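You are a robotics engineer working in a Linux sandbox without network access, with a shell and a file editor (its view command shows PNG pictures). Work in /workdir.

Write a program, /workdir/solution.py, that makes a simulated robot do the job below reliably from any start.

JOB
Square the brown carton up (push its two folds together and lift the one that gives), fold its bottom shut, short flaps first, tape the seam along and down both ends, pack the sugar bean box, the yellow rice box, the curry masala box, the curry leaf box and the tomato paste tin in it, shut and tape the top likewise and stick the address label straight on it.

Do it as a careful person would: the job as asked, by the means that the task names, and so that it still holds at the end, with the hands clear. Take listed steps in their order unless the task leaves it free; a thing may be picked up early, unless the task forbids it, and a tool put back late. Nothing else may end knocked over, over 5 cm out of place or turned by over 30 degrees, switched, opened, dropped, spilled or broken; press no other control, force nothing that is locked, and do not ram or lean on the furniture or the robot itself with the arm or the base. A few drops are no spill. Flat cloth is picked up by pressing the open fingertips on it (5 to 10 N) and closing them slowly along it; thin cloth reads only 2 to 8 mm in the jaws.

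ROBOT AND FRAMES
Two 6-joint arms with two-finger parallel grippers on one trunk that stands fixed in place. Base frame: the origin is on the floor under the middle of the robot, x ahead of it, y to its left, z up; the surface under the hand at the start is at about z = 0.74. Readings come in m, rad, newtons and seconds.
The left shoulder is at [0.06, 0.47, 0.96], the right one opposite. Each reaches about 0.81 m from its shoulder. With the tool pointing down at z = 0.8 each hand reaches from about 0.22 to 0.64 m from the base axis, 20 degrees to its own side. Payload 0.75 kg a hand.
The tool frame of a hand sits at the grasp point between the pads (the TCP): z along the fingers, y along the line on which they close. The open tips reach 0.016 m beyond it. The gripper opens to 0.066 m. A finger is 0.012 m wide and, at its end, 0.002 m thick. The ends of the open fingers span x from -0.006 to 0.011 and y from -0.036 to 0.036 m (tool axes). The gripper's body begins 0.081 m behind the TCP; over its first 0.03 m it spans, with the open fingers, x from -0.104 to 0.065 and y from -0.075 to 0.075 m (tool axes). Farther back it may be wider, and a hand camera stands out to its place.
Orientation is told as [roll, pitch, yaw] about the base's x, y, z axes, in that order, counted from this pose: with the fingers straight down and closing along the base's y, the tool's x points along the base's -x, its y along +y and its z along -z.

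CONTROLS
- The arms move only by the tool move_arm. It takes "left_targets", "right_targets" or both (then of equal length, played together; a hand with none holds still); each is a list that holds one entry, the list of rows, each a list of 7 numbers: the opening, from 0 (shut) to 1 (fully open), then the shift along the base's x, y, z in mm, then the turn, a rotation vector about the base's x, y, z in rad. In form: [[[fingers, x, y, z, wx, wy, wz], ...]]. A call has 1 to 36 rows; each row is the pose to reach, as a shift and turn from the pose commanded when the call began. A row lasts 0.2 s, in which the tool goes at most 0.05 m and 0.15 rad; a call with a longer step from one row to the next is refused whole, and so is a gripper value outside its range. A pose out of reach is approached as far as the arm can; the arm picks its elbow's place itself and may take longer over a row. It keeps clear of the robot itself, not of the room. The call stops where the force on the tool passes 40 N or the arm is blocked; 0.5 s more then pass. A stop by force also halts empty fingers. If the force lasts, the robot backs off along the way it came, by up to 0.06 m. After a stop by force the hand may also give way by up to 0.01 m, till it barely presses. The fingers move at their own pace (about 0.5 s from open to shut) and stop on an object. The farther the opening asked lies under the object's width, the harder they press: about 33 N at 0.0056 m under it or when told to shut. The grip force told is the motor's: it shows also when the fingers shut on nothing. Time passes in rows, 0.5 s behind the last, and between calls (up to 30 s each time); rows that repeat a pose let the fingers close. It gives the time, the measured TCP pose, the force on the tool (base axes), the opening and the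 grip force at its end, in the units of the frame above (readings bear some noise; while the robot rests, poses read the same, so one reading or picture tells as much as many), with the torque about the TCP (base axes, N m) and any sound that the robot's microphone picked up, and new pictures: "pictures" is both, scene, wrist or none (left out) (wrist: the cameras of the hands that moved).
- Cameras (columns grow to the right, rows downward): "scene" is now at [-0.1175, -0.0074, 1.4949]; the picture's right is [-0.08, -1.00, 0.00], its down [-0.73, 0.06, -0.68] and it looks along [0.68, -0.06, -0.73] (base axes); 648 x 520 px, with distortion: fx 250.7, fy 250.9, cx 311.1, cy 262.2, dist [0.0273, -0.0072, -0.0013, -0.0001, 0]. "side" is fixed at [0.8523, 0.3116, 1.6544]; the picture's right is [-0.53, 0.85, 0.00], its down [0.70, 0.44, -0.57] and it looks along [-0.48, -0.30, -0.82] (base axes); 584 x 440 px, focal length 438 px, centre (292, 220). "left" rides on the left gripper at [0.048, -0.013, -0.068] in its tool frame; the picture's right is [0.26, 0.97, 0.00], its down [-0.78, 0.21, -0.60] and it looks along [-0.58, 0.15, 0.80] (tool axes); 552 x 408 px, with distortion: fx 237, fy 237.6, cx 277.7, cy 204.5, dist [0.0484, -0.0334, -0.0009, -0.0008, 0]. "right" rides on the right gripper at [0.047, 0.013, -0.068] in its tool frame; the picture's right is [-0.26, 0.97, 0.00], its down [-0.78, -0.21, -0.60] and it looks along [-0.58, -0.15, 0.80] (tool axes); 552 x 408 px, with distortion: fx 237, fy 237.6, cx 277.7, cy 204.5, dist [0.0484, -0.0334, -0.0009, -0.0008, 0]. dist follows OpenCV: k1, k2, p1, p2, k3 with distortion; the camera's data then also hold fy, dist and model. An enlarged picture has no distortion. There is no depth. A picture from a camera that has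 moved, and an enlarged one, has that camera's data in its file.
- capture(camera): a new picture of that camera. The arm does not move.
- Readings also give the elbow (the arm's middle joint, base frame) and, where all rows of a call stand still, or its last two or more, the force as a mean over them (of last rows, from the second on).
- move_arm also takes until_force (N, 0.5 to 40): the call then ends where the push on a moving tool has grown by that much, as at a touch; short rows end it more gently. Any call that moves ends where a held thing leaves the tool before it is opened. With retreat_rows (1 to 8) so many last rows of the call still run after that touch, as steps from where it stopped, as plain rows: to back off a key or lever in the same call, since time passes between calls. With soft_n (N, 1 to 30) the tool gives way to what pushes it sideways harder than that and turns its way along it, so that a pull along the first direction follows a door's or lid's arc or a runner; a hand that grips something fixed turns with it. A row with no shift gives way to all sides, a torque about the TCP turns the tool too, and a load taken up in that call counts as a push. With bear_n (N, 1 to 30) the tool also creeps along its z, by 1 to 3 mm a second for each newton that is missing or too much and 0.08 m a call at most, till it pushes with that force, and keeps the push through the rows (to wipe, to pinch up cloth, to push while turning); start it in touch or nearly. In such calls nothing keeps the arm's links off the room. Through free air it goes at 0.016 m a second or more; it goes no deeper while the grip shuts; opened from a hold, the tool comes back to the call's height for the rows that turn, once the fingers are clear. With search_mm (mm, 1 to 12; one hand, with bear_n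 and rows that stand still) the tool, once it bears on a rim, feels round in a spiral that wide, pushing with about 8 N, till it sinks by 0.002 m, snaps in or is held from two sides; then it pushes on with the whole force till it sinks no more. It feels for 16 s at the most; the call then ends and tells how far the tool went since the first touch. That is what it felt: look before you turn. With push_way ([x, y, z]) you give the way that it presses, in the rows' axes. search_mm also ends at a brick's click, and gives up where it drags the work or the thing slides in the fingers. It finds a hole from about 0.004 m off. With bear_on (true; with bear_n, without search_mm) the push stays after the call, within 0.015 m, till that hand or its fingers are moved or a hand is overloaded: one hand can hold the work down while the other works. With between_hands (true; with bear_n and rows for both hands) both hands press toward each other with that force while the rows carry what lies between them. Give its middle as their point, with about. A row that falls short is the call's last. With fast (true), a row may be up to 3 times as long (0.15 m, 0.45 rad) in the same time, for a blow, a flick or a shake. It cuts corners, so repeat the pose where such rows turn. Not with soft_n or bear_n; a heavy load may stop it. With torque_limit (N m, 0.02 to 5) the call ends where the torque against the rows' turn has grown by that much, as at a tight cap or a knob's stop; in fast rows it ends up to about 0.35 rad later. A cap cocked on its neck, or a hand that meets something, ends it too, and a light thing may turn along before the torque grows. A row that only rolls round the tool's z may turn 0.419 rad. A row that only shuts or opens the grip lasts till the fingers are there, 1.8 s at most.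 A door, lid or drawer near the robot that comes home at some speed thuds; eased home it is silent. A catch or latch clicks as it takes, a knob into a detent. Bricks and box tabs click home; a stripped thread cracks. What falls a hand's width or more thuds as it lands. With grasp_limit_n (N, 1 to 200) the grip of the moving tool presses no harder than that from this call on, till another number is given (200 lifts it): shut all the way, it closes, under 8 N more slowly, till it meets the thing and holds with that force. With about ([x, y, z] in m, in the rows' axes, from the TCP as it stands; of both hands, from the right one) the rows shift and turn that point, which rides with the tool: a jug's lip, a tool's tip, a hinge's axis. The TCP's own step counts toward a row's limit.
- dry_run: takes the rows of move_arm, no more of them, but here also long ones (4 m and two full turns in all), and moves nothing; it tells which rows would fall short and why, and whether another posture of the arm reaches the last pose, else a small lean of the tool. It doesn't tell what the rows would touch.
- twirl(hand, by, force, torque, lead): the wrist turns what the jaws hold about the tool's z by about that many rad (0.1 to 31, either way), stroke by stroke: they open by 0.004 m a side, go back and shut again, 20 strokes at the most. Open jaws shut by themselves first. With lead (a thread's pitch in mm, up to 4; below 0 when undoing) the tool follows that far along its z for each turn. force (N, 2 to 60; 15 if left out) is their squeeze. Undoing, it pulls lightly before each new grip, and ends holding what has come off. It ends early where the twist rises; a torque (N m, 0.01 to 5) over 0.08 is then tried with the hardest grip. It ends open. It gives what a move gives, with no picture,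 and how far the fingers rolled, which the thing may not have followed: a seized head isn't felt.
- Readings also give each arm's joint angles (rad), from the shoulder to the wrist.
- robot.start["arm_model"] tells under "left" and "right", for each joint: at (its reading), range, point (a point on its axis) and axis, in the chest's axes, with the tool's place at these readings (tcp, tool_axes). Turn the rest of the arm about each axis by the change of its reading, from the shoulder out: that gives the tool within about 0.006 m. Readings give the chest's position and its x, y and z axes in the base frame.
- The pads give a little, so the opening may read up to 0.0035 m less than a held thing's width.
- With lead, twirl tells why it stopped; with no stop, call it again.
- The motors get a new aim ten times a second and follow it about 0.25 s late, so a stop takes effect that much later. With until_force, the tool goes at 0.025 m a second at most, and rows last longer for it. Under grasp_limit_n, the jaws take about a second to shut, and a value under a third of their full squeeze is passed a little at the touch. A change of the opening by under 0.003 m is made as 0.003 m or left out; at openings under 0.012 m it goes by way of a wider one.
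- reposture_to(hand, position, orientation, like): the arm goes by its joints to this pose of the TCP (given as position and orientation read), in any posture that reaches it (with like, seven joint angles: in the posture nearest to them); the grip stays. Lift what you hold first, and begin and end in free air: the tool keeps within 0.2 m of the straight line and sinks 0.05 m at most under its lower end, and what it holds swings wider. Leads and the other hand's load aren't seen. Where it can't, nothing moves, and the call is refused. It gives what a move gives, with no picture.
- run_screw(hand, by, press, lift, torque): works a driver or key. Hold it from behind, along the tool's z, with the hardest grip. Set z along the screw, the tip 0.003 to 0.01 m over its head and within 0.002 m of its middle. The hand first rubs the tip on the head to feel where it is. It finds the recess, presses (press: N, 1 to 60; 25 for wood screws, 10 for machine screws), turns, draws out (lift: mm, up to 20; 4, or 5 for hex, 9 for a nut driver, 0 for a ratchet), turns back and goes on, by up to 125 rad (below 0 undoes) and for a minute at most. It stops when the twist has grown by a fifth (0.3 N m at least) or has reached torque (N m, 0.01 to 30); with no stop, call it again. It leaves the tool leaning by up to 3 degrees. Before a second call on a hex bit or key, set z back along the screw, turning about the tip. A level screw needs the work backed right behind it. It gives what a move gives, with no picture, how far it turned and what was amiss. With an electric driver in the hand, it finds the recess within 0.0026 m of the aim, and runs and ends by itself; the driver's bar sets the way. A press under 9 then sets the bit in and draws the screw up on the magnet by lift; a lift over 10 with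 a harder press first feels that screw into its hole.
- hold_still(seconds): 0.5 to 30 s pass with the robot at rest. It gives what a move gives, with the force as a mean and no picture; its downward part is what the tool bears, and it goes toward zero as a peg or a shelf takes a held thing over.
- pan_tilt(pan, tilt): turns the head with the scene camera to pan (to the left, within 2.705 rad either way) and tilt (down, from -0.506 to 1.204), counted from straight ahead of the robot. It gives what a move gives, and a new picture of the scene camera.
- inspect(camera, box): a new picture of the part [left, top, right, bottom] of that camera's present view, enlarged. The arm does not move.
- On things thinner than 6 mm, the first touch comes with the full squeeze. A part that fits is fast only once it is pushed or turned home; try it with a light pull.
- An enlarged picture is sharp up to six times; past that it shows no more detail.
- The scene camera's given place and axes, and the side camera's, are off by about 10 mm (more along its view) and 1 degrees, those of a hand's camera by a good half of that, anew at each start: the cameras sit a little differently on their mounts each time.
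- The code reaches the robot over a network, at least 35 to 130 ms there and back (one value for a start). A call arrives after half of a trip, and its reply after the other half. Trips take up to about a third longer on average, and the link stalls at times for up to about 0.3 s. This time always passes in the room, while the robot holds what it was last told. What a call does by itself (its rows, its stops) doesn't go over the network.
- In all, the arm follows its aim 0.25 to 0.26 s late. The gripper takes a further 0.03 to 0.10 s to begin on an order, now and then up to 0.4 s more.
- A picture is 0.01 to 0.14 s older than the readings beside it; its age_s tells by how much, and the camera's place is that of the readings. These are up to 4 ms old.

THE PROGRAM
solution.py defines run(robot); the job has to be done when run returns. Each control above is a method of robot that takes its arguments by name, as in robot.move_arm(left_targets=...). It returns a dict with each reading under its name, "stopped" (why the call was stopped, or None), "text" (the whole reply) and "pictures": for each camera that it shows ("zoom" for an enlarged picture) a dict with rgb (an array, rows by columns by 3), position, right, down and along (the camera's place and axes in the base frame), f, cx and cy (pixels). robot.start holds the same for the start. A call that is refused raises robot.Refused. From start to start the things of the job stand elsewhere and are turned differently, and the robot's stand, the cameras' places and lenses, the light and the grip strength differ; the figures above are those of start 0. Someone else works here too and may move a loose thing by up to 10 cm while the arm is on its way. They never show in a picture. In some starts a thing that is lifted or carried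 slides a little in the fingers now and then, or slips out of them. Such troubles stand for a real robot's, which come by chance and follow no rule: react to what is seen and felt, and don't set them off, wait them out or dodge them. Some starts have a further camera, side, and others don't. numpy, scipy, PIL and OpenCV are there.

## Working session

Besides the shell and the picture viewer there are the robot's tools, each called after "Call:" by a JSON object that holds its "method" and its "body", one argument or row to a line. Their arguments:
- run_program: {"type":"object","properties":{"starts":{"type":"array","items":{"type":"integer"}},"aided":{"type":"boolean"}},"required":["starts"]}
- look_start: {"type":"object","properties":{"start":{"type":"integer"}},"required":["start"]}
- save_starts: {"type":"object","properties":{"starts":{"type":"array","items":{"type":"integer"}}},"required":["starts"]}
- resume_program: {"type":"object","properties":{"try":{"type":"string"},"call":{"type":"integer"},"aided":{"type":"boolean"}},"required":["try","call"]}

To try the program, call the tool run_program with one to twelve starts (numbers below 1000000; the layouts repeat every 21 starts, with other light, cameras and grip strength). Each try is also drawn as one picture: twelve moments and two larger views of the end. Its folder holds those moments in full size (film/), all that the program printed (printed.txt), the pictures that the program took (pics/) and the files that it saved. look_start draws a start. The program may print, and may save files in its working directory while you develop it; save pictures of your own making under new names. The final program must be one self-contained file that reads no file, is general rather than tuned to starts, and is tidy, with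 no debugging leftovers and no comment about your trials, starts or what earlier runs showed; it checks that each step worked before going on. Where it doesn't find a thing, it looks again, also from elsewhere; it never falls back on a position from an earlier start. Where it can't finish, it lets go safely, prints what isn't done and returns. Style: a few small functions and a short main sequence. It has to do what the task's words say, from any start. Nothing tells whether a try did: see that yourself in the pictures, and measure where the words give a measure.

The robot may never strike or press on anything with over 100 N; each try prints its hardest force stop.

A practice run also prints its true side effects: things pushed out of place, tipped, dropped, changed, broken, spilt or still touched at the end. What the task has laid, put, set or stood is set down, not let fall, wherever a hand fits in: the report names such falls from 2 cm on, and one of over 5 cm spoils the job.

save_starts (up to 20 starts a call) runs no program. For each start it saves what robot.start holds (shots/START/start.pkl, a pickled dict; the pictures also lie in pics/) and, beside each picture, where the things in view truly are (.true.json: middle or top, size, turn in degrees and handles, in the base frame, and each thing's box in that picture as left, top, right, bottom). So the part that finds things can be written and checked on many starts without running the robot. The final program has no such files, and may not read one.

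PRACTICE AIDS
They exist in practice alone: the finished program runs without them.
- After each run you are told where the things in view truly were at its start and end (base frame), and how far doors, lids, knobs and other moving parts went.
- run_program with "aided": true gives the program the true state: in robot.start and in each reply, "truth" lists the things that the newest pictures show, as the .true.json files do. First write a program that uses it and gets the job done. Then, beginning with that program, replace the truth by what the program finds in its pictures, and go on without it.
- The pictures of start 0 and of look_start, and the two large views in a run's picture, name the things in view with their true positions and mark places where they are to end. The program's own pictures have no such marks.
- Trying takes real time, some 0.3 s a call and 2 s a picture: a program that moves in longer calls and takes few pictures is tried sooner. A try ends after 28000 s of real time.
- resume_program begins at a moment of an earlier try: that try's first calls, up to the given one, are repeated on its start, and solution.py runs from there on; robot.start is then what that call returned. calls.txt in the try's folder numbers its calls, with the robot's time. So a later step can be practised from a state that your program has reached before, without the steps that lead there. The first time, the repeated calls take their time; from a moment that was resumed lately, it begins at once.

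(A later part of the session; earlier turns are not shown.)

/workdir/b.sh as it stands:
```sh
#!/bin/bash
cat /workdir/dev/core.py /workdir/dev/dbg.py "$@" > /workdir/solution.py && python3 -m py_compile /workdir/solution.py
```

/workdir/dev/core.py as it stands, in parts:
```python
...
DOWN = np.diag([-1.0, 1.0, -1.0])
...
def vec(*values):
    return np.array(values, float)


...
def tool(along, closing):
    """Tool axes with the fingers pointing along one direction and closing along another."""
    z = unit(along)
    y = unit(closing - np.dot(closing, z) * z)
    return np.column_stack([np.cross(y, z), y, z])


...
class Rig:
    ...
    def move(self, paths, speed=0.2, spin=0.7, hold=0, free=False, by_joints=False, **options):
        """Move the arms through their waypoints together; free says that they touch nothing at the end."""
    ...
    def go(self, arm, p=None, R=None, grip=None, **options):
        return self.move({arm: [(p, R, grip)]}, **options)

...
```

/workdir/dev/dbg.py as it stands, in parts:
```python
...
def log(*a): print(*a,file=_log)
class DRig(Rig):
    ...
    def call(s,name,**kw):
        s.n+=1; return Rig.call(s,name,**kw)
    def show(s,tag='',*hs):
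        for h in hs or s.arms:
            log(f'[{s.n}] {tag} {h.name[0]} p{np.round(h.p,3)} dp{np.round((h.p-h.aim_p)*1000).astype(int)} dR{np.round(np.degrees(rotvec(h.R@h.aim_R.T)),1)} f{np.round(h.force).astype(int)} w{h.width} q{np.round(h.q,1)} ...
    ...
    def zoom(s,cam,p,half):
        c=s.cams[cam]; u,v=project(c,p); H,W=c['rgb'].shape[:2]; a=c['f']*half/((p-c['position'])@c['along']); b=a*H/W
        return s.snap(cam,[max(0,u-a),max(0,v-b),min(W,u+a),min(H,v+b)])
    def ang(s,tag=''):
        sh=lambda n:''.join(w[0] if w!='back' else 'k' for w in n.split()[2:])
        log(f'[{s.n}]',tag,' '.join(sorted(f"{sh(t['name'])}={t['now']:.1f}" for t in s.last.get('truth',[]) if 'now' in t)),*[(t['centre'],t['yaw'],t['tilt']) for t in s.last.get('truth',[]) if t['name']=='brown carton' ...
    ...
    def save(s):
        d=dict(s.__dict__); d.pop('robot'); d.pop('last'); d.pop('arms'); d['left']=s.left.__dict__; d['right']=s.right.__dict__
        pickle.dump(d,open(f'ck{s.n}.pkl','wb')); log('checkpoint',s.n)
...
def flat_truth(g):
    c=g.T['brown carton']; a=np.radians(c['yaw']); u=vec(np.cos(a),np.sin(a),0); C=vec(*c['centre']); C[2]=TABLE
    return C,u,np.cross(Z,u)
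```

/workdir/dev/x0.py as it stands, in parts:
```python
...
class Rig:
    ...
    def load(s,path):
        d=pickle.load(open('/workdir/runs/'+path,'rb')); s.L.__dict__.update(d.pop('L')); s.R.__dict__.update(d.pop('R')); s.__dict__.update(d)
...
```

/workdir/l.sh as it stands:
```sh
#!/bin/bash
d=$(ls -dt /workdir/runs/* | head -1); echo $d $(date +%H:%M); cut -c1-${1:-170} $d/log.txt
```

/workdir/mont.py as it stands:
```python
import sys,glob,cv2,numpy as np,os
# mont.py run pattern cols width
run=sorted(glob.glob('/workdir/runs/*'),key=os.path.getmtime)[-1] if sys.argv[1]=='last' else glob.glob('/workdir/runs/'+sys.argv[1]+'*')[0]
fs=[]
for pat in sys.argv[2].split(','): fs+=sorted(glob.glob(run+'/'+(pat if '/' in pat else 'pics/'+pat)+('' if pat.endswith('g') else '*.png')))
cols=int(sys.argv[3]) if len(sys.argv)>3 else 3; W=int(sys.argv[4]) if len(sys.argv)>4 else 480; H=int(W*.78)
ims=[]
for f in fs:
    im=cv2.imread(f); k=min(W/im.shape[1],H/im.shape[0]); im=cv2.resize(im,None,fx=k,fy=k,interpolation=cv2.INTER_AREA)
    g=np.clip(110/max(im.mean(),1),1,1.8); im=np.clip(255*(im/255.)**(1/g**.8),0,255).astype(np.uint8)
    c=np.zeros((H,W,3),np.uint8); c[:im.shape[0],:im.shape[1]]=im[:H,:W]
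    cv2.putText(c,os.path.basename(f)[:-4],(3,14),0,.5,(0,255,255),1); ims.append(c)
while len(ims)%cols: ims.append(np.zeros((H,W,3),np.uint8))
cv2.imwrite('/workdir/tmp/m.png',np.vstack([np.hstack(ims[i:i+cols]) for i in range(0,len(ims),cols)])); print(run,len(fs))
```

View /workdir/tmp/m1.png

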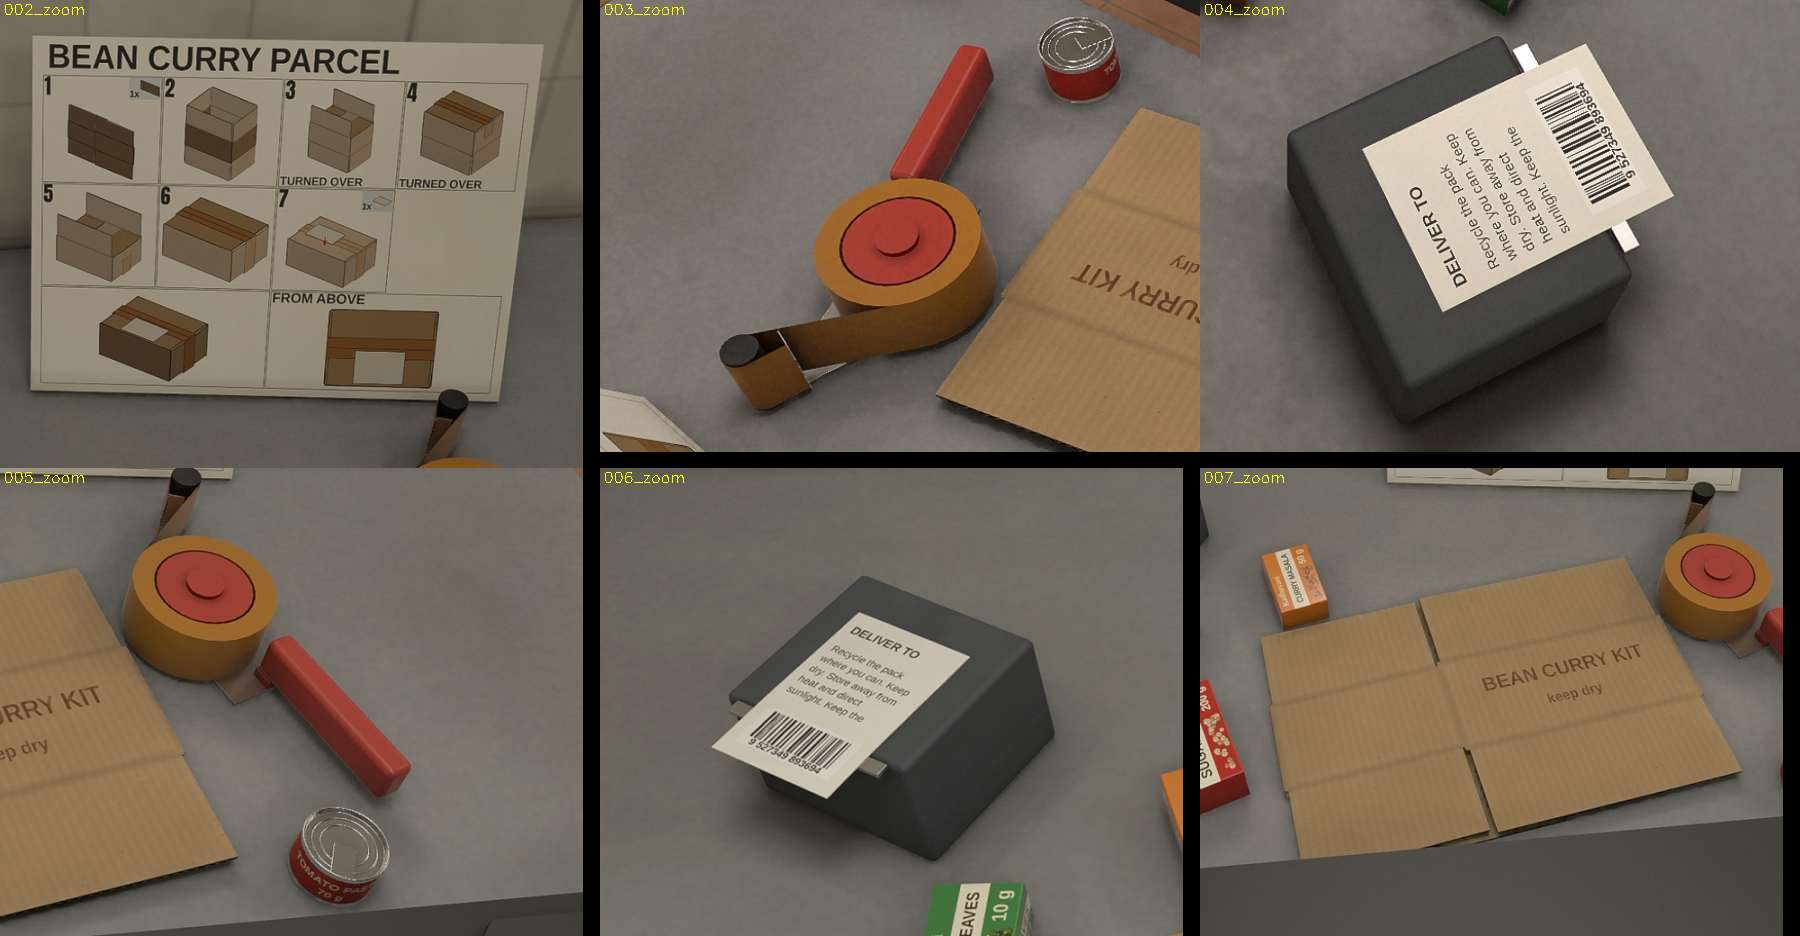

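View /workdir/tmp/m.png

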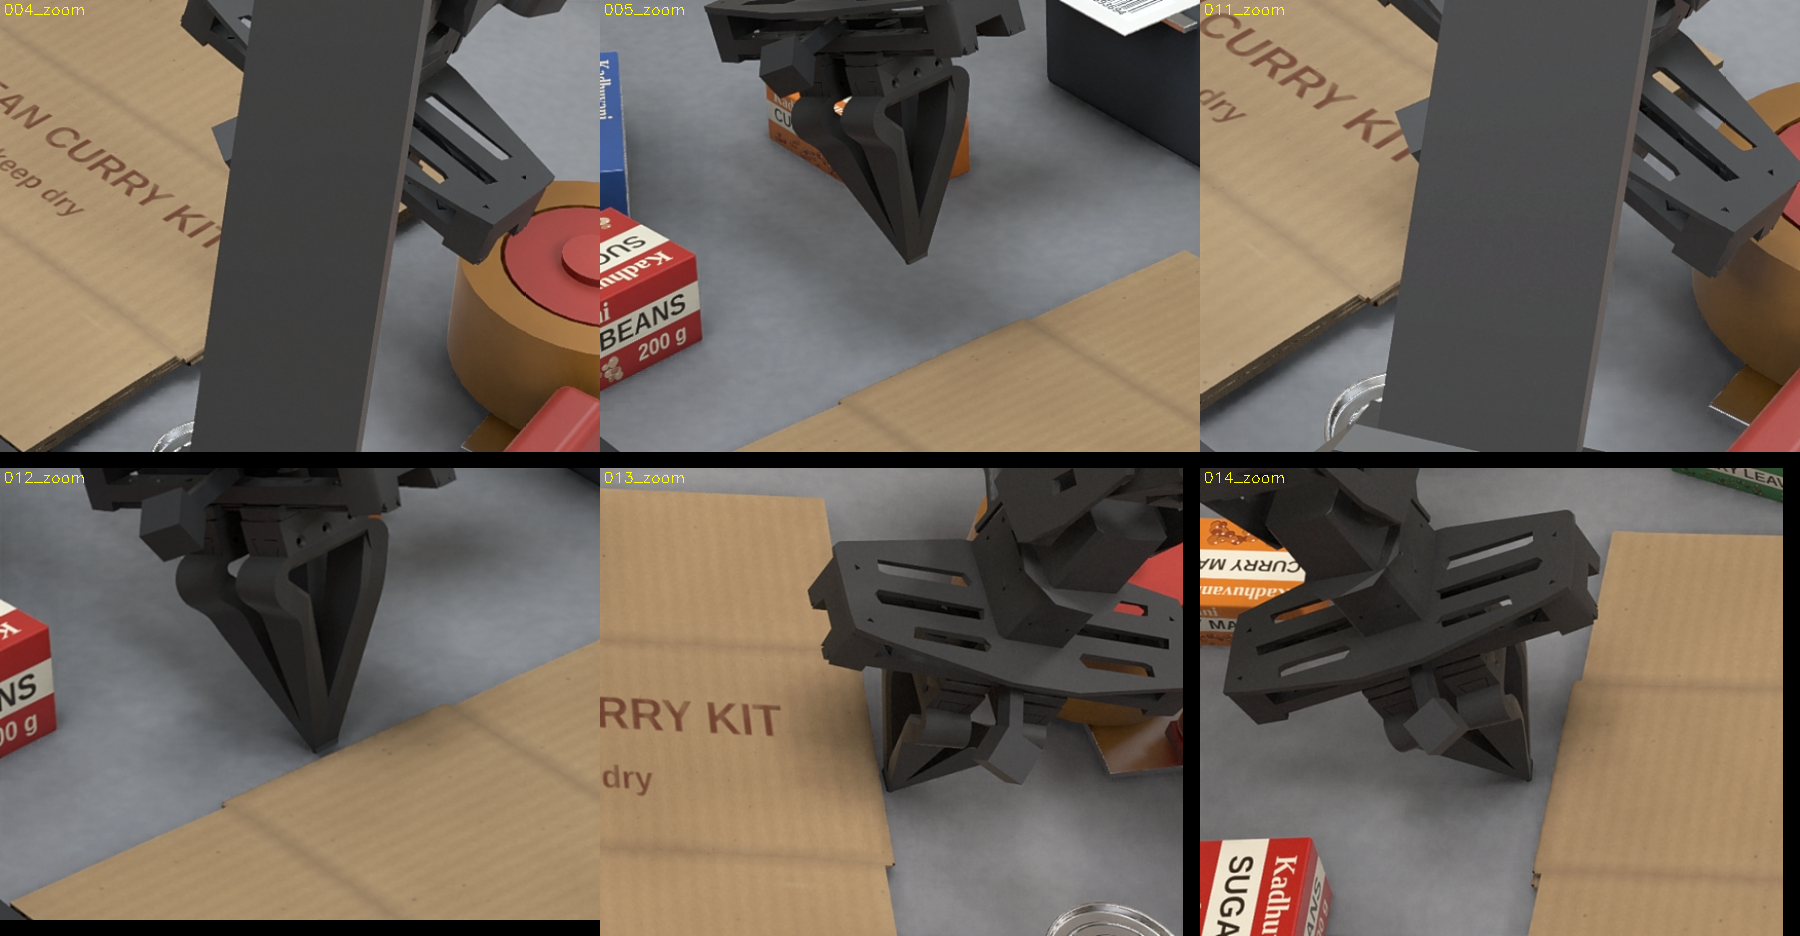

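```bash
cd /workdir && python3 -c "
import json
for t in json.load(open('shots/11/pics/000_scene.true.json'))['things']: print({k:v for k,v in t.items() if k!='box'})
" | cut -c1-500; python3 mont.py 011 '*zoom' 4 450; cat runs/011_start11/log.txt | cut -c1-200
```

```text
{'name': 'brown carton', 'centre': [0.376, 0.075, 0.742], 'size': [0.24, 0.101, 0.004], 'yaw': -90.0, 'tilt': 0, 'foot_top_z': [0.74, 0.743]}
{'name': 'sugar bean box', 'centre': [0.261, 0.299, 0.761], 'size': [0.11, 0.056, 0.042], 'yaw': -174.0, 'tilt': 0, 'foot_top_z': [0.74, 0.782]}
{'name': 'brown carton inside', 'top': [0.331, 0.075, 0.828], 'size': [0.228, 0.158], 'yaw': -90.0}
{'name': 'yellow rice box', 'centre': [0.339, 0.416, 0.761], 'size': [0.11, 0.056, 0.042], 'yaw': -121.0, 'tilt': 0, 'foot_top_z': [0.74, 0.782]}
{'name': 'curry masala box', 'centre': [0.463, 0.358, 0.755], 'size': [0.085, 0.05, 0.03], 'yaw': 91.0, 'tilt': 0, 'foot_top_z': [0.74, 0.77]}
{'name': 'curry leaf box', 'centre': [0.564, 0.127, 0.754], 'size': [0.08, 0.046, 0.028], 'yaw': -107.0, 'tilt': 0, 'foot_top_z': [0.74, 0.768]}
{'name': 'tomato paste tin', 'centre': [0.271, -0.285, 0.759], 'size': [0.054, 0.054, 0.038], 'yaw': -90.0, 'tilt': 0, 'foot_top_z': [0.74, 0.778]}
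{'name': 'address label', 'centre': [0.591, 0.3, 0.815], 'size': [0.076, 0.114, 0.0], 'yaw': -90.0, 'tilt': 0, 'foot_top_z': [0.814, 0.816]}
{'name': 'brown carton back wall', 'centre': [0.376, -0.095, 0.752], 'moves': 'turns', 'axis': [-1.0, 0.0, 0.0], 'pivot': [0.376, -0.215, 0.75], 'now': 178.0, 'shut_open': [90.0, 0.0]}
{'name': 'brown carton back bottom flap', 'centre': [0.282, -0.095, 0.752], 'handles': [[0.247, -0.134, 0.752]], 'moves': 'turns', 'axis': [0.0, -1.0, 0.0], 'pivot': [0.325, -0.095, 0.752], 'now': 0.0, 'shut_open': [90.0, 0.0]}
{'name': 'brown carton right bottom flap', 'centre': [0.286, -0.13, 0.745], 'handles': [[0.251, -0.103, 0.744]], 'moves': 'turns', 'axis': [0.0, 1.0, -0.03], 'pivot': [0.329, -0.13, 0.745], 'now': -0.0, 'shut_open': [90.0, 0.0]}
{'name': 'brown carton back top flap', 'centre': [0.47, -0.095, 0.752], 'handles': [[0.505, -0.095, 0.752]], 'moves': 'turns', 'axis': [0.0, 1.0, 0.0], 'pivot': [0.427, -0.095, 0.752], 'now': 0.0, 'shut_open': [90.0, 0.0]}
{'name': 'brown carton right top flap', 'centre': [0.466, -0.13, 0.745], 'handles': [[0.501, -0.13, 0.745]], 'moves': 'turns', 'axis': [0.0, -1.0, 0.03], 'pivot': [0.423, -0.13, 0.745], 'now': -0.0, 'shut_open': [90.0, 0.0]}
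{'name': 'brown carton front bottom flap', 'centre': [0.282, 0.075, 0.742], 'handles': [[0.247, 0.114, 0.742]], 'moves': 'turns', 'axis': [0.0, 1.0, 0.0], 'pivot': [0.325, 0.075, 0.742], 'now': 0.0, 'shut_open': [90.0, 0.0]}
{'name': 'brown carton left wall', 'centre': [0.376, 0.11, 0.749], 'moves': 'turns', 'axis': [-1.0, 0.0, 0.0], 'pivot': [0.376, 0.025, 0.75], 'now': 2.0, 'shut_open': [90.0, 0.0]}
{'name': 'brown carton left bottom flap', 'centre': [0.286, 0.11, 0.749], 'handles': [[0.251, 0.083, 0.75]], 'moves': 'turns', 'axis': [0.0, -1.0, 0.03], 'pivot': [0.329, 0.11, 0.749], 'now': 0.0, 'shut_open': [90.0, 0.0]}
/workdir/runs/011_start11 14
tip 0.17163984271561228 0.02799319933617994 -0.0010825297527584758
[28] 30 l p[0.378 0.201 0.75 ] dp[ 2 10 -5] dR[ 0.9 -0.1  0.2] f[-3 15  2] w0.0 q[ 0.5  0.6  2.   0.9  0.5 -0.3]
[28] 30 r p[ 0.382 -0.202  0.838] dp[  3 -10  -1] dR[-0.4 -0.1 -0.7] f[ -1 -10  -1] w0.0 q[0.5 0.3 2.  0.7 0.7 0. ]
[29] 30 ftf=0.0 kw=153.5 lbf=0.0 ltf=0.0 lw=26.5 rbf=-0.0 rtf=-0.0 ([0.381, 0.079, 0.742], -89.0, 0)
[30] 60 l p[0.379 0.202 0.75 ] dp[ 3 11 -6] dR[ 1.  -0.1  0.2] f[-4 16  5] w0.0 q[ 0.5  0.6  2.   0.9  0.5 -0.3]
[30] 60 r p[ 0.389 -0.145  0.904] dp[ 10 -10  18] dR[ 0.7 -1.6 -1. ] f[-11 -25  28] w0.0 q[0.6 0.3 1.8 0.5 0.8 0.3]
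[31] 60 kbf=0.0 kw=123.6 lbf=0.0 ltf=0.0 lw=56.4 rbf=-0.0 rtf=-0.0 rw=56.4 ([0.384, 0.078, 0.742], -88.0, 0)
checkpoint 31
[35] rel60 ftf=0.4 kw=171.2 lbf=-0.2 ltf=0.1 lw=8.8 rbf=0.1 rtf=-0.2 ([0.376, 0.105, 0.742], -87.0, 0)
[37] 75 kbf=0.0 ktf=0.1 kw=171.2 lbf=-0.2 ltf=0.1 lw=8.8 rbf=0.1 rtf=-0.2 ([0.376, 0.105, 0.742], -87.0, 0)
[39] rel75 ftf=0.4 kbf=0.0 kw=171.2 lbf=-0.2 ltf=0.1 lw=8.8 rbf=0.1 rtf=-0.2 ([0.376, 0.105, 0.742], -87.0, 0)
[41] 90 ftf=0.4 kbf=0.0 ktf=0.1 kw=171.2 lbf=-0.2 ltf=0.1 lw=8.8 rbf=0.1 ([0.376, 0.105, 0.742], -87.0, 0)
[43] rel90 ftf=0.4 kbf=0.0 ktf=0.1 kw=171.2 lbf=-0.2 ltf=0.1 lw=8.8 rbf=0.1 ([0.376, 0.105, 0.742], -87.0, 0)
[45] 105 ftf=0.4 kbf=0.0 ktf=0.1 kw=171.2 lbf=-0.2 ltf=0.1 lw=8.8 rbf=0.1 ([0.376, 0.105, 0.742], -87.0, 0)
[47] rel105 ftf=0.4 kbf=0.0 ktf=0.1 kw=171.2 lbf=-0.2 ltf=0.1 lw=8.8 rbf=0.1 ([0.376, 0.105, 0.742], -87.0, 0)
[49] 120 fbf=0.8 ftf=0.4 kbf=0.0 ktf=0.1 kw=171.2 lbf=-0.2 ltf=0.1 lw=8.8 ([0.376, 0.105, 0.742], -87.0, 0)
[51] rel120 fbf=0.8 ftf=0.4 kbf=0.0 ktf=0.1 kw=171.2 lbf=-0.2 ltf=0.1 lw=8.8 ([0.376, 0.105, 0.742], -87.0, 0)
[53] 135 fbf=0.8 ftf=0.4 kbf=0.0 ktf=0.1 kw=171.2 lbf=-0.2 ltf=0.1 lw=8.8 ([0.376, 0.105, 0.742], -87.0, 0)
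[55] rel135 fbf=0.8 ftf=0.4 kbf=0.0 ktf=0.1 kw=171.2 lbf=-0.2 ltf=0.1 lw=8.8 ([0.376, 0.105, 0.742], -87.0, 0)
[57] later fbf=0.8 ftf=0.4 kbf=0.0 ktf=0.1 kw=171.2 lbf=-0.2 ltf=0.1 lw=8.8 ([0.376, 0.105, 0.742], -87.0, 0)
```

View /workdir/tmp/m.png

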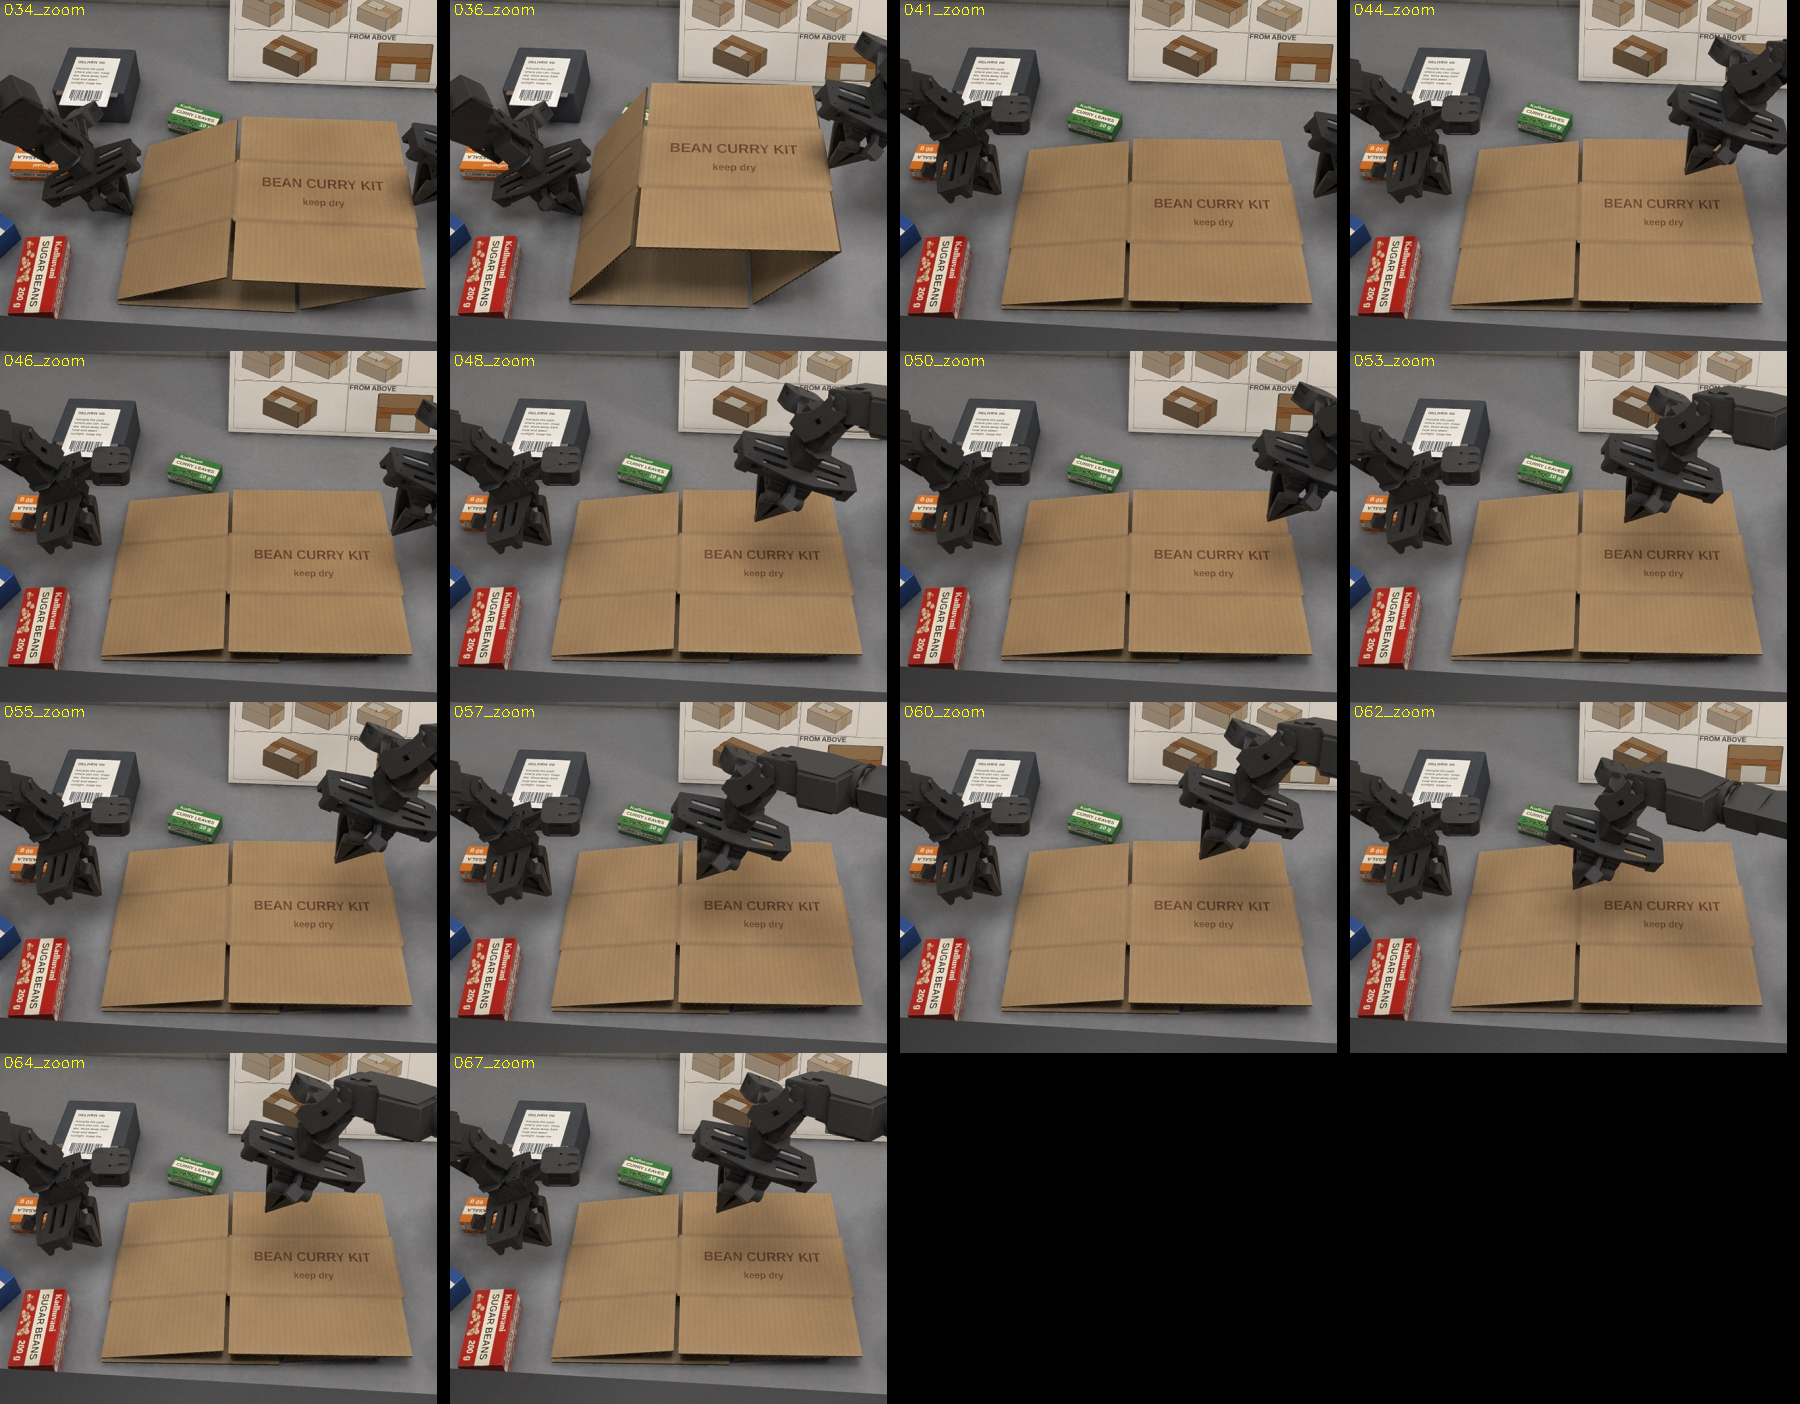

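```bash
cd /workdir && cat > dev/e9.py <<'EOF'
def run(robot):
    g=DRig(robot,'010_start11/ck27'); L,R=g.arms
    C,u,n=flat_truth(g)
    hinge=C+u*.12+Z*.0035; RR=R.aim_R
    tip0=R.p+.016*R.R[:,2]
    t0=np.radians(9.1); off=tip0-(hinge+.17*(u*np.cos(t0)+Z*np.sin(t0)))
    log(off)
    def at(th,r=.17,inn=0):
        t=np.radians(th); return hinge+r*(u*np.cos(t)+Z*np.sin(t))+off-u*inn-.016*RR[:,2]
    look=lambda tag:(g.zoom('scene',C+u*.02+Z*.08,.3),g.ang(tag),g.show(tag,R))
    g.move({R:[(at(15,inn=.008),),(at(22,inn=.006),),(at(30,.168,inn=.005),),(at(40,.167,.003),),(at(50,.166),)]},speed=.04); look(50)
    g.go(L,L.aim_p-u*.08+Z*.1); g.go(L,vec(.33,.42,1.05),DOWN); look('free')
    g.save()
    def arc(a,b,r=.166): g.move({R:[(at(t,r),) for t in np.linspace(a,b,int(abs(a-b)/8)+2)[1:]]},speed=.06)
    arc(50,90); look(90)
    arc(90,70); look(70)
    arc(70,50); look(50)
    arc(50,120); look(120); g.save()
    arc(120,90); look(90)
    arc(90,70); look(70)
    arc(70,150); look(150)
    arc(150,120); look(120)
    arc(120,90); look(90)
    arc(90,70); look(70)
    g.call('hold_still',seconds=10); look('later')
EOF
./b.sh dev/e9.py
```

```text
(no output)
```

Call:
{"method": "resume_program", "body": {
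  "try": "010_start11",
  "call": 27,
  "aided": true
}}

```text
start 11: the program ran to its end; ended at 67 s after 27 calls; force stops 0; side effects: none; picture: runs/012_start11/film.png
truly, at the start (base frame, m): brown carton middle [0.376, 0.075, 0.742], turned -90.0 degrees; sugar bean box middle [0.261, 0.299, 0.761], turned -174.0 degrees; brown carton inside top [0.331, 0.075, 0.828], turned -90.0 degrees; yellow rice box middle [0.339, 0.416, 0.761], turned -121.0 degrees; curry masala box middle [0.463, 0.358, 0.755], turned 91.0 degrees; curry leaf box middle [0.564, 0.127, 0.754], turned -107.0 degrees; tomato paste tin middle [0.271, -0.285, 0.759], turned -90.0 degrees; address label middle [0.591, 0.3, 0.815], turned -90.0 degrees; brown carton back wall middle [0.376, -0.095, 0.752], turned to 178.0 degrees (shut 90.0, open 0.0); brown carton back bottom flap middle [0.282, -0.095, 0.752], turned to 0.0 degrees (shut 90.0, open 0.0); brown carton right bottom flap middle [0.286, -0.13, 0.745], turned to -0.0 degrees (shut 90.0, open 0.0); brown carton back top flap middle [0.47, -0.095, 0.752], turned to 0.0 degrees (shut 90.0, open 0.0); brown carton right top flap middle [0.466, -0.13, 0.745], turned to -0.0 degrees (shut 90.0, open 0.0); brown carton front bottom flap middle [0.282, 0.075, 0.742], turned to 0.0 degrees (shut 90.0, open 0.0); brown carton left wall middle [0.376, 0.11, 0.749], turned to 2.0 degrees (shut 90.0, open 0.0); brown carton left bottom flap middle [0.286, 0.11, 0.749], turned to 0.0 degrees (shut 90.0, open 0.0)
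truly, at the end (base frame, m): brown carton middle [0.377, 0.132, 0.742], turned -89.0 degrees; sugar bean box middle [0.261, 0.299, 0.761], turned -174.0 degrees; brown carton inside top [0.333, 0.131, 0.828], turned -89.0 degrees; yellow rice box middle [0.339, 0.416, 0.761], turned -121.0 degrees; curry masala box middle [0.463, 0.358, 0.755], turned 91.0 degrees; curry leaf box middle [0.564, 0.127, 0.754], turned -107.0 degrees; tomato paste tin middle [0.271, -0.285, 0.759], turned -90.0 degrees; address label middle [0.591, 0.3, 0.815], turned -90.0 degrees; brown carton back wall middle [0.381, -0.038, 0.759], turned to 175.6 degrees (shut 90.0, open 0.0); brown carton right bottom flap middle [0.291, -0.075, 0.748], turned to 0.2 degrees (shut 90.0, open 0.0); brown carton back bottom flap middle [0.287, -0.04, 0.759], turned to 0.1 degrees (shut 90.0, open 0.0); brown carton back top flap middle [0.475, -0.036, 0.759], turned to 0.0 degrees (shut 90.0, open 0.0); red tape gun middle [0.42, -0.331, 0.769], turned 10.0 degrees; brown carton front bottom flap middle [0.284, 0.13, 0.742], turned to 0.4 degrees (shut 90.0, open 0.0); brown carton front top flap middle [0.471, 0.133, 0.742], turned to 0.3 degrees (shut 90.0, open 0.0); brown carton left wall middle [0.377, 0.167, 0.752], turned to 4.4 degrees (shut 90.0, open 0.0)
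truly, parts that move: brown carton back wall turns from 90 (shut) to 0 (open) degrees: 178 at the start, 131.1 to 178 on the way, 175.6 at the end; brown carton back bottom flap turns from 90 (shut) to 0 (open) degrees: 0 at the start, 0 to 0.1 on the way, 0.1 at the end; brown carton right bottom flap turns from 90 (shut) to 0 (open) degrees: -0 at the start, -0 to 0.2 on the way, 0.2 at the end; brown carton back top flap turns from 90 (shut) to 0 (open) degrees: 0 at the start, 0 to 0 on the way, 0 at the end; brown carton right top flap turns from 90 (shut) to 0 (open) degrees: -0 at the start, -0 to 0.2 on the way, 0.2 at the end; brown carton front bottom flap turns from 90 (shut) to 0 (open) degrees: 0 at the start, 0 to 0.4 on the way, 0.4 at the end; brown carton left wall turns from 90 (shut) to 0 (open) degrees: 2 at the start, 2 to 48.9 on the way, 4.4 at the end; brown carton left bottom flap turns from 90 (shut) to 0 (open) degrees: 0 at the start, 0 to 0.1 on the way, 0.1 at the end
```

```bash
cd /workdir && ./l.sh; python3 mont.py last '*zoom' 5 360
```

```text
/workdir/runs/012_start11 23:18
[-0.0011 -0.0038  0.0011]
[29] 50 kbf=0.0 kw=131.1 lbf=0.0 ltf=0.0 lw=48.9 rbf=-0.0 rtf=-0.0 rw=48.9 ([0.381, 0.077, 0.742], -89.0, 0)
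[29] 50 r p[ 0.383 -0.163  0.89 ] dp[ 4 -6  4] dR[-0.  -0.6 -0.6] f[-1 -7  2] w0.0 q[0.6 0.3 1.9 0.5 0.8 0.3]
[32] free fbf=0.4 ftf=0.3 kbf=0.1 ktf=0.0 kw=175.6 rbf=0.2 rw=4.4 ([0.377, 0.132, 0.742], -89.0, 0)
[32] free r p[ 0.379 -0.157  0.892] dp[0 0 6] dR[ 0.3 -0.6  0.2] f[ 0 -1 -2] w0.0 q[0.6 0.3 1.9 0.5 0.8 0.3]
checkpoint 32
[34] 90 fbf=0.4 ftf=0.3 kbf=0.1 ktf=0.0 kw=175.6 lw=4.4 rbf=0.2 rw=4.4 ([0.377, 0.132, 0.742], -89.0, 0)
[34] 90 r p[ 0.378 -0.051  0.923] dp[-1 -1 -2] dR[-0.4  0.1  0. ] f[-4 -5 -1] w0.0 q[0.8 0.4 1.5 0.4 0.9 0.6]
[36] 70 fbf=0.4 ftf=0.3 kbf=0.1 ktf=0.0 kw=175.6 rbf=0.2 rw=4.4 ([0.377, 0.132, 0.742], -89.0, 0)
[36] 70 r p[ 0.379 -0.106  0.917] dp[0 1 2] dR[ 0.5 -0.2 -0.1] f[ 5  4 -1] w0.0 q[0.7 0.3 1.7 0.5 0.9 0.4]
[38] 50 fbf=0.4 ftf=0.3 kbf=0.1 ktf=0.0 kw=175.6 rbf=0.2 rw=4.4 ([0.377, 0.132, 0.742], -89.0, 0)
[38] 50 r p[ 0.379 -0.156  0.887] dp[0 0 1] dR[ 0.2 -0.3  0.2] f[5 4 0] w0.0 q[0.6 0.3 1.9 0.6 0.8 0.2]
[40] 120 fbf=0.4 ftf=0.3 kbf=0.1 ktf=0.0 kw=175.6 lw=4.4 rbf=0.2 rw=4.4 ([0.377, 0.132, 0.742], -89.0, 0)
[40] 120 r p[0.377 0.031 0.902] dp[-2 -2 -1] dR[-0.3  0.1 -0.1] f[-6 -7  0] w0.0 q[0.9 0.7 1.2 0.3 1.  0.8]
checkpoint 40
[42] 90 fbf=0.4 ftf=0.3 kbf=0.1 ktf=0.0 kw=175.6 lw=4.4 rbf=0.2 rw=4.4 ([0.377, 0.132, 0.742], -89.0, 0)
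[42] 90 r p[ 0.379 -0.049  0.926] dp[0 1 1] dR[ 0.2 -0.   0. ] f[5 6 0] w0.0 q[0.8 0.4 1.5 0.4 0.9 0.6]
[44] 70 fbf=0.4 ftf=0.3 kbf=0.1 ktf=0.0 kw=175.6 rbf=0.2 rw=4.4 ([0.377, 0.132, 0.742], -89.0, 0)
[44] 70 r p[ 0.379 -0.106  0.916] dp[0 1 1] dR[ 0.2 -0.1 -0.1] f[ 5  5 -1] w0.0 q[0.7 0.3 1.7 0.5 0.9 0.4]
[46] 150 fbf=0.4 ftf=0.3 kbf=0.1 ktf=0.0 kw=175.6 lbf=0.1 ltf=0.1 lw=4.4 ([0.377, 0.132, 0.742], -89.0, 0)
[46] 150 r p[0.378 0.093 0.841] dp[-1 -1 -1] dR[-0.3  0.2 -0.2] f[-6 -9  0] w0.0 q[1.  1.  0.8 0.3 1.  0.9]
[48] 120 fbf=0.4 ftf=0.3 kbf=0.1 ktf=0.0 kw=175.6 lw=4.4 rbf=0.2 rw=4.4 ([0.377, 0.132, 0.742], -89.0, 0)
[48] 120 r p[0.38  0.034 0.904] dp[1 1 1] dR[ 0.4  0.1 -0.1] f[7 8 0] w0.0 q[0.9 0.7 1.2 0.3 1.  0.8]
[50] 90 fbf=0.4 ftf=0.3 kbf=0.1 ktf=0.0 kw=175.6 lw=4.4 rbf=0.2 rw=4.4 ([0.377, 0.132, 0.742], -89.0, 0)
[50] 90 r p[ 0.379 -0.049  0.927] dp[0 1 2] dR[ 0.2 -0.1 -0.1] f[ 6  6 -1] w0.0 q[0.8 0.4 1.5 0.4 0.9 0.6]
[52] 70 fbf=0.4 ftf=0.3 kbf=0.1 ktf=0.0 kw=175.6 rbf=0.2 rw=4.4 ([0.377, 0.132, 0.742], -89.0, 0)
[52] 70 r p[ 0.379 -0.106  0.917] dp[0 1 2] dR[ 0.2 -0.2  0.2] f[ 5  4 -1] w0.0 q[0.7 0.3 1.7 0.5 0.9 0.4]
[54] later fbf=0.4 ftf=0.3 kbf=0.1 ktf=0.0 kw=175.6 rbf=0.2 rw=4.4 ([0.377, 0.132, 0.742], -89.0, 0)
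[54] later r p[ 0.379 -0.107  0.917] dp[0 0 2] dR[ 0.3 -0.2  0. ] f[ 3  3 -1] w0.0 q[0.7 0.3 1.7 0.5 0.9 0.4]
/workdir/runs/012_start11 13
```

View /workdir/tmp/m.png

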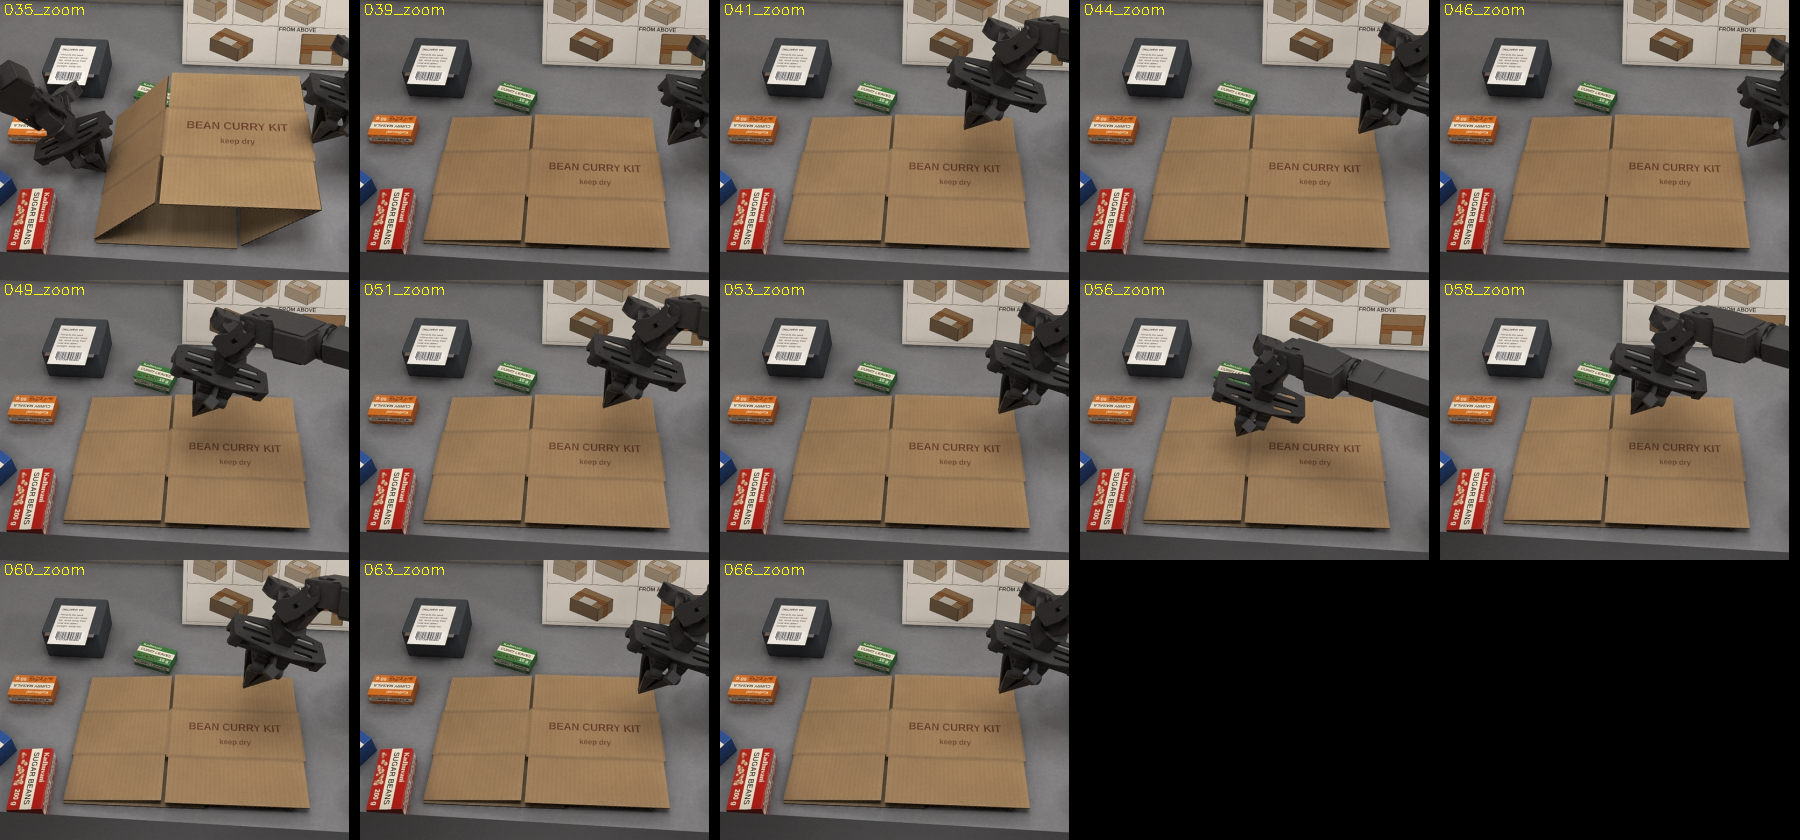

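```bash
cd /workdir && cat > dev/e9.py <<'EOF'
def run(robot):
    g=DRig(robot,'010_start11/ck27'); L,R=g.arms
    C,u,n=flat_truth(g)
    hinge=C+u*.12+Z*.0035; RR=R.aim_R
    tip0=R.p+.016*R.R[:,2]
    t0=np.radians(9.1); off=tip0-(hinge+.17*(u*np.cos(t0)+Z*np.sin(t0)))
    def at(th,r=.17,inn=0):
        t=np.radians(th); return hinge+r*(u*np.cos(t)+Z*np.sin(t))+off-u*inn-.016*RR[:,2]
    look=lambda tag:(g.zoom('scene',C+u*.02+Z*.08,.3),g.ang(tag),g.show(tag,R))
    g.move({R:[(at(15,inn=.008),),(at(22,inn=.006),),(at(30,.168,inn=.005),),(at(40,.167,.003),),(at(50,.166),)]},speed=.04)
    tip=L.p+.016*L.R[:,2]; RL=tool(-Z+u*.9,-u)
    g.go(L,tip+u*.004+Z*.008-.016*RL[:,2],RL,spin=.3); look(50); g.show('',L)
    def arc(a,b,r=.166): g.move({R:[(at(t,r),) for t in np.linspace(a,b,int(abs(a-b)/8)+2)[1:]]},speed=.06)
    arc(50,75); look(75)
    arc(75,90,.16); look(90); g.show('',L)
    g.go(L,L.aim_p-u*.08+Z*.1); g.go(L,vec(.33,.42,1.05),DOWN); look('free')
    g.save()
    arc(90,120,.162); look(120); g.save()
    arc(120,90,.17); look(90)
    arc(90,70,.17); look(70)
    arc(70,50,.17); look(50)
EOF
./b.sh dev/e9.py
```

```text
(no output)
```

Call:
{"method": "resume_program", "body": {
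  "try": "010_start11",
  "call": 27,
  "aided": true
}}

```text
start 11: the program ran to its end; ended at 44 s after 18 calls; force stops 0; side effects: pk carton back is still touched; picture: runs/013_start11/film.png
truly, at the start (base frame, m): brown carton middle [0.376, 0.075, 0.742], turned -90.0 degrees; sugar bean box middle [0.261, 0.299, 0.761], turned -174.0 degrees; brown carton inside top [0.331, 0.075, 0.828], turned -90.0 degrees; yellow rice box middle [0.339, 0.416, 0.761], turned -121.0 degrees; curry masala box middle [0.463, 0.358, 0.755], turned 91.0 degrees; curry leaf box middle [0.564, 0.127, 0.754], turned -107.0 degrees; tomato paste tin middle [0.271, -0.285, 0.759], turned -90.0 degrees; address label middle [0.591, 0.3, 0.815], turned -90.0 degrees; brown carton back wall middle [0.376, -0.095, 0.752], turned to 178.0 degrees (shut 90.0, open 0.0); brown carton back bottom flap middle [0.282, -0.095, 0.752], turned to 0.0 degrees (shut 90.0, open 0.0); brown carton right bottom flap middle [0.286, -0.13, 0.745], turned to -0.0 degrees (shut 90.0, open 0.0); brown carton back top flap middle [0.47, -0.095, 0.752], turned to 0.0 degrees (shut 90.0, open 0.0); brown carton right top flap middle [0.466, -0.13, 0.745], turned to -0.0 degrees (shut 90.0, open 0.0); brown carton front bottom flap middle [0.282, 0.075, 0.742], turned to 0.0 degrees (shut 90.0, open 0.0); brown carton left wall middle [0.376, 0.11, 0.749], turned to 2.0 degrees (shut 90.0, open 0.0); brown carton left bottom flap middle [0.286, 0.11, 0.749], turned to 0.0 degrees (shut 90.0, open 0.0)
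truly, at the end (base frame, m): brown carton middle [0.384, 0.083, 0.742], turned -90.0 degrees; sugar bean box middle [0.261, 0.299, 0.761], turned -174.0 degrees; brown carton inside top [0.339, 0.082, 0.828], turned -90.0 degrees; yellow rice box middle [0.339, 0.416, 0.761], turned -121.0 degrees; curry masala box middle [0.463, 0.358, 0.755], turned 91.0 degrees; curry leaf box middle [0.564, 0.127, 0.754], turned -107.0 degrees; tomato paste tin middle [0.271, -0.285, 0.759], turned -90.0 degrees; address label middle [0.591, 0.3, 0.815], turned -90.0 degrees; brown carton right wall middle [0.385, -0.095, 0.806], turned to 48.3 degrees (shut 90.0, open 0.0); brown carton back wall middle [0.384, -0.03, 0.873], turned to 131.7 degrees (shut 90.0, open 0.0); brown carton right bottom flap middle [0.295, -0.096, 0.806], turned to -0.0 degrees (shut 90.0, open 0.0); brown carton right top flap middle [0.475, -0.094, 0.806], turned to -0.0 degrees (shut 90.0, open 0.0); brown carton back bottom flap middle [0.291, -0.031, 0.873], turned to 0.0 degrees (shut 90.0, open 0.0); brown carton back top flap middle [0.478, -0.029, 0.873], turned to 0.0 degrees (shut 90.0, open 0.0); red tape gun middle [0.42, -0.331, 0.769], turned 10.0 degrees; brown carton front bottom flap middle [0.29, 0.082, 0.742], turned to 0.2 degrees (shut 90.0, open 0.0)
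truly, parts that move: brown carton back wall turns from 90 (shut) to 0 (open) degrees: 178 at the start, 60.7 to 178 on the way, 131.7 at the end; brown carton back bottom flap turns from 90 (shut) to 0 (open) degrees: 0 at the start, 0 to 0 on the way, 0 at the end; brown carton right bottom flap turns from 90 (shut) to 0 (open) degrees: -0 at the start, -0 to -0 on the way, -0 at the end; brown carton back top flap turns from 90 (shut) to 0 (open) degrees: 0 at the start, 0 to 0 on the way, 0 at the end; brown carton right top flap turns from 90 (shut) to 0 (open) degrees: -0 at the start, -0 to -0 on the way, -0 at the end; brown carton front bottom flap turns from 90 (shut) to 0 (open) degrees: 0 at the start, 0 to 0.2 on the way, 0.2 at the end; brown carton left wall turns from 90 (shut) to 0 (open) degrees: 2 at the start, 2 to 90.8 on the way, 89.7 at the end; brown carton left bottom flap turns from 90 (shut) to 0 (open) degrees: 0 at the start, 0 to 0 on the way, 0 at the end
```

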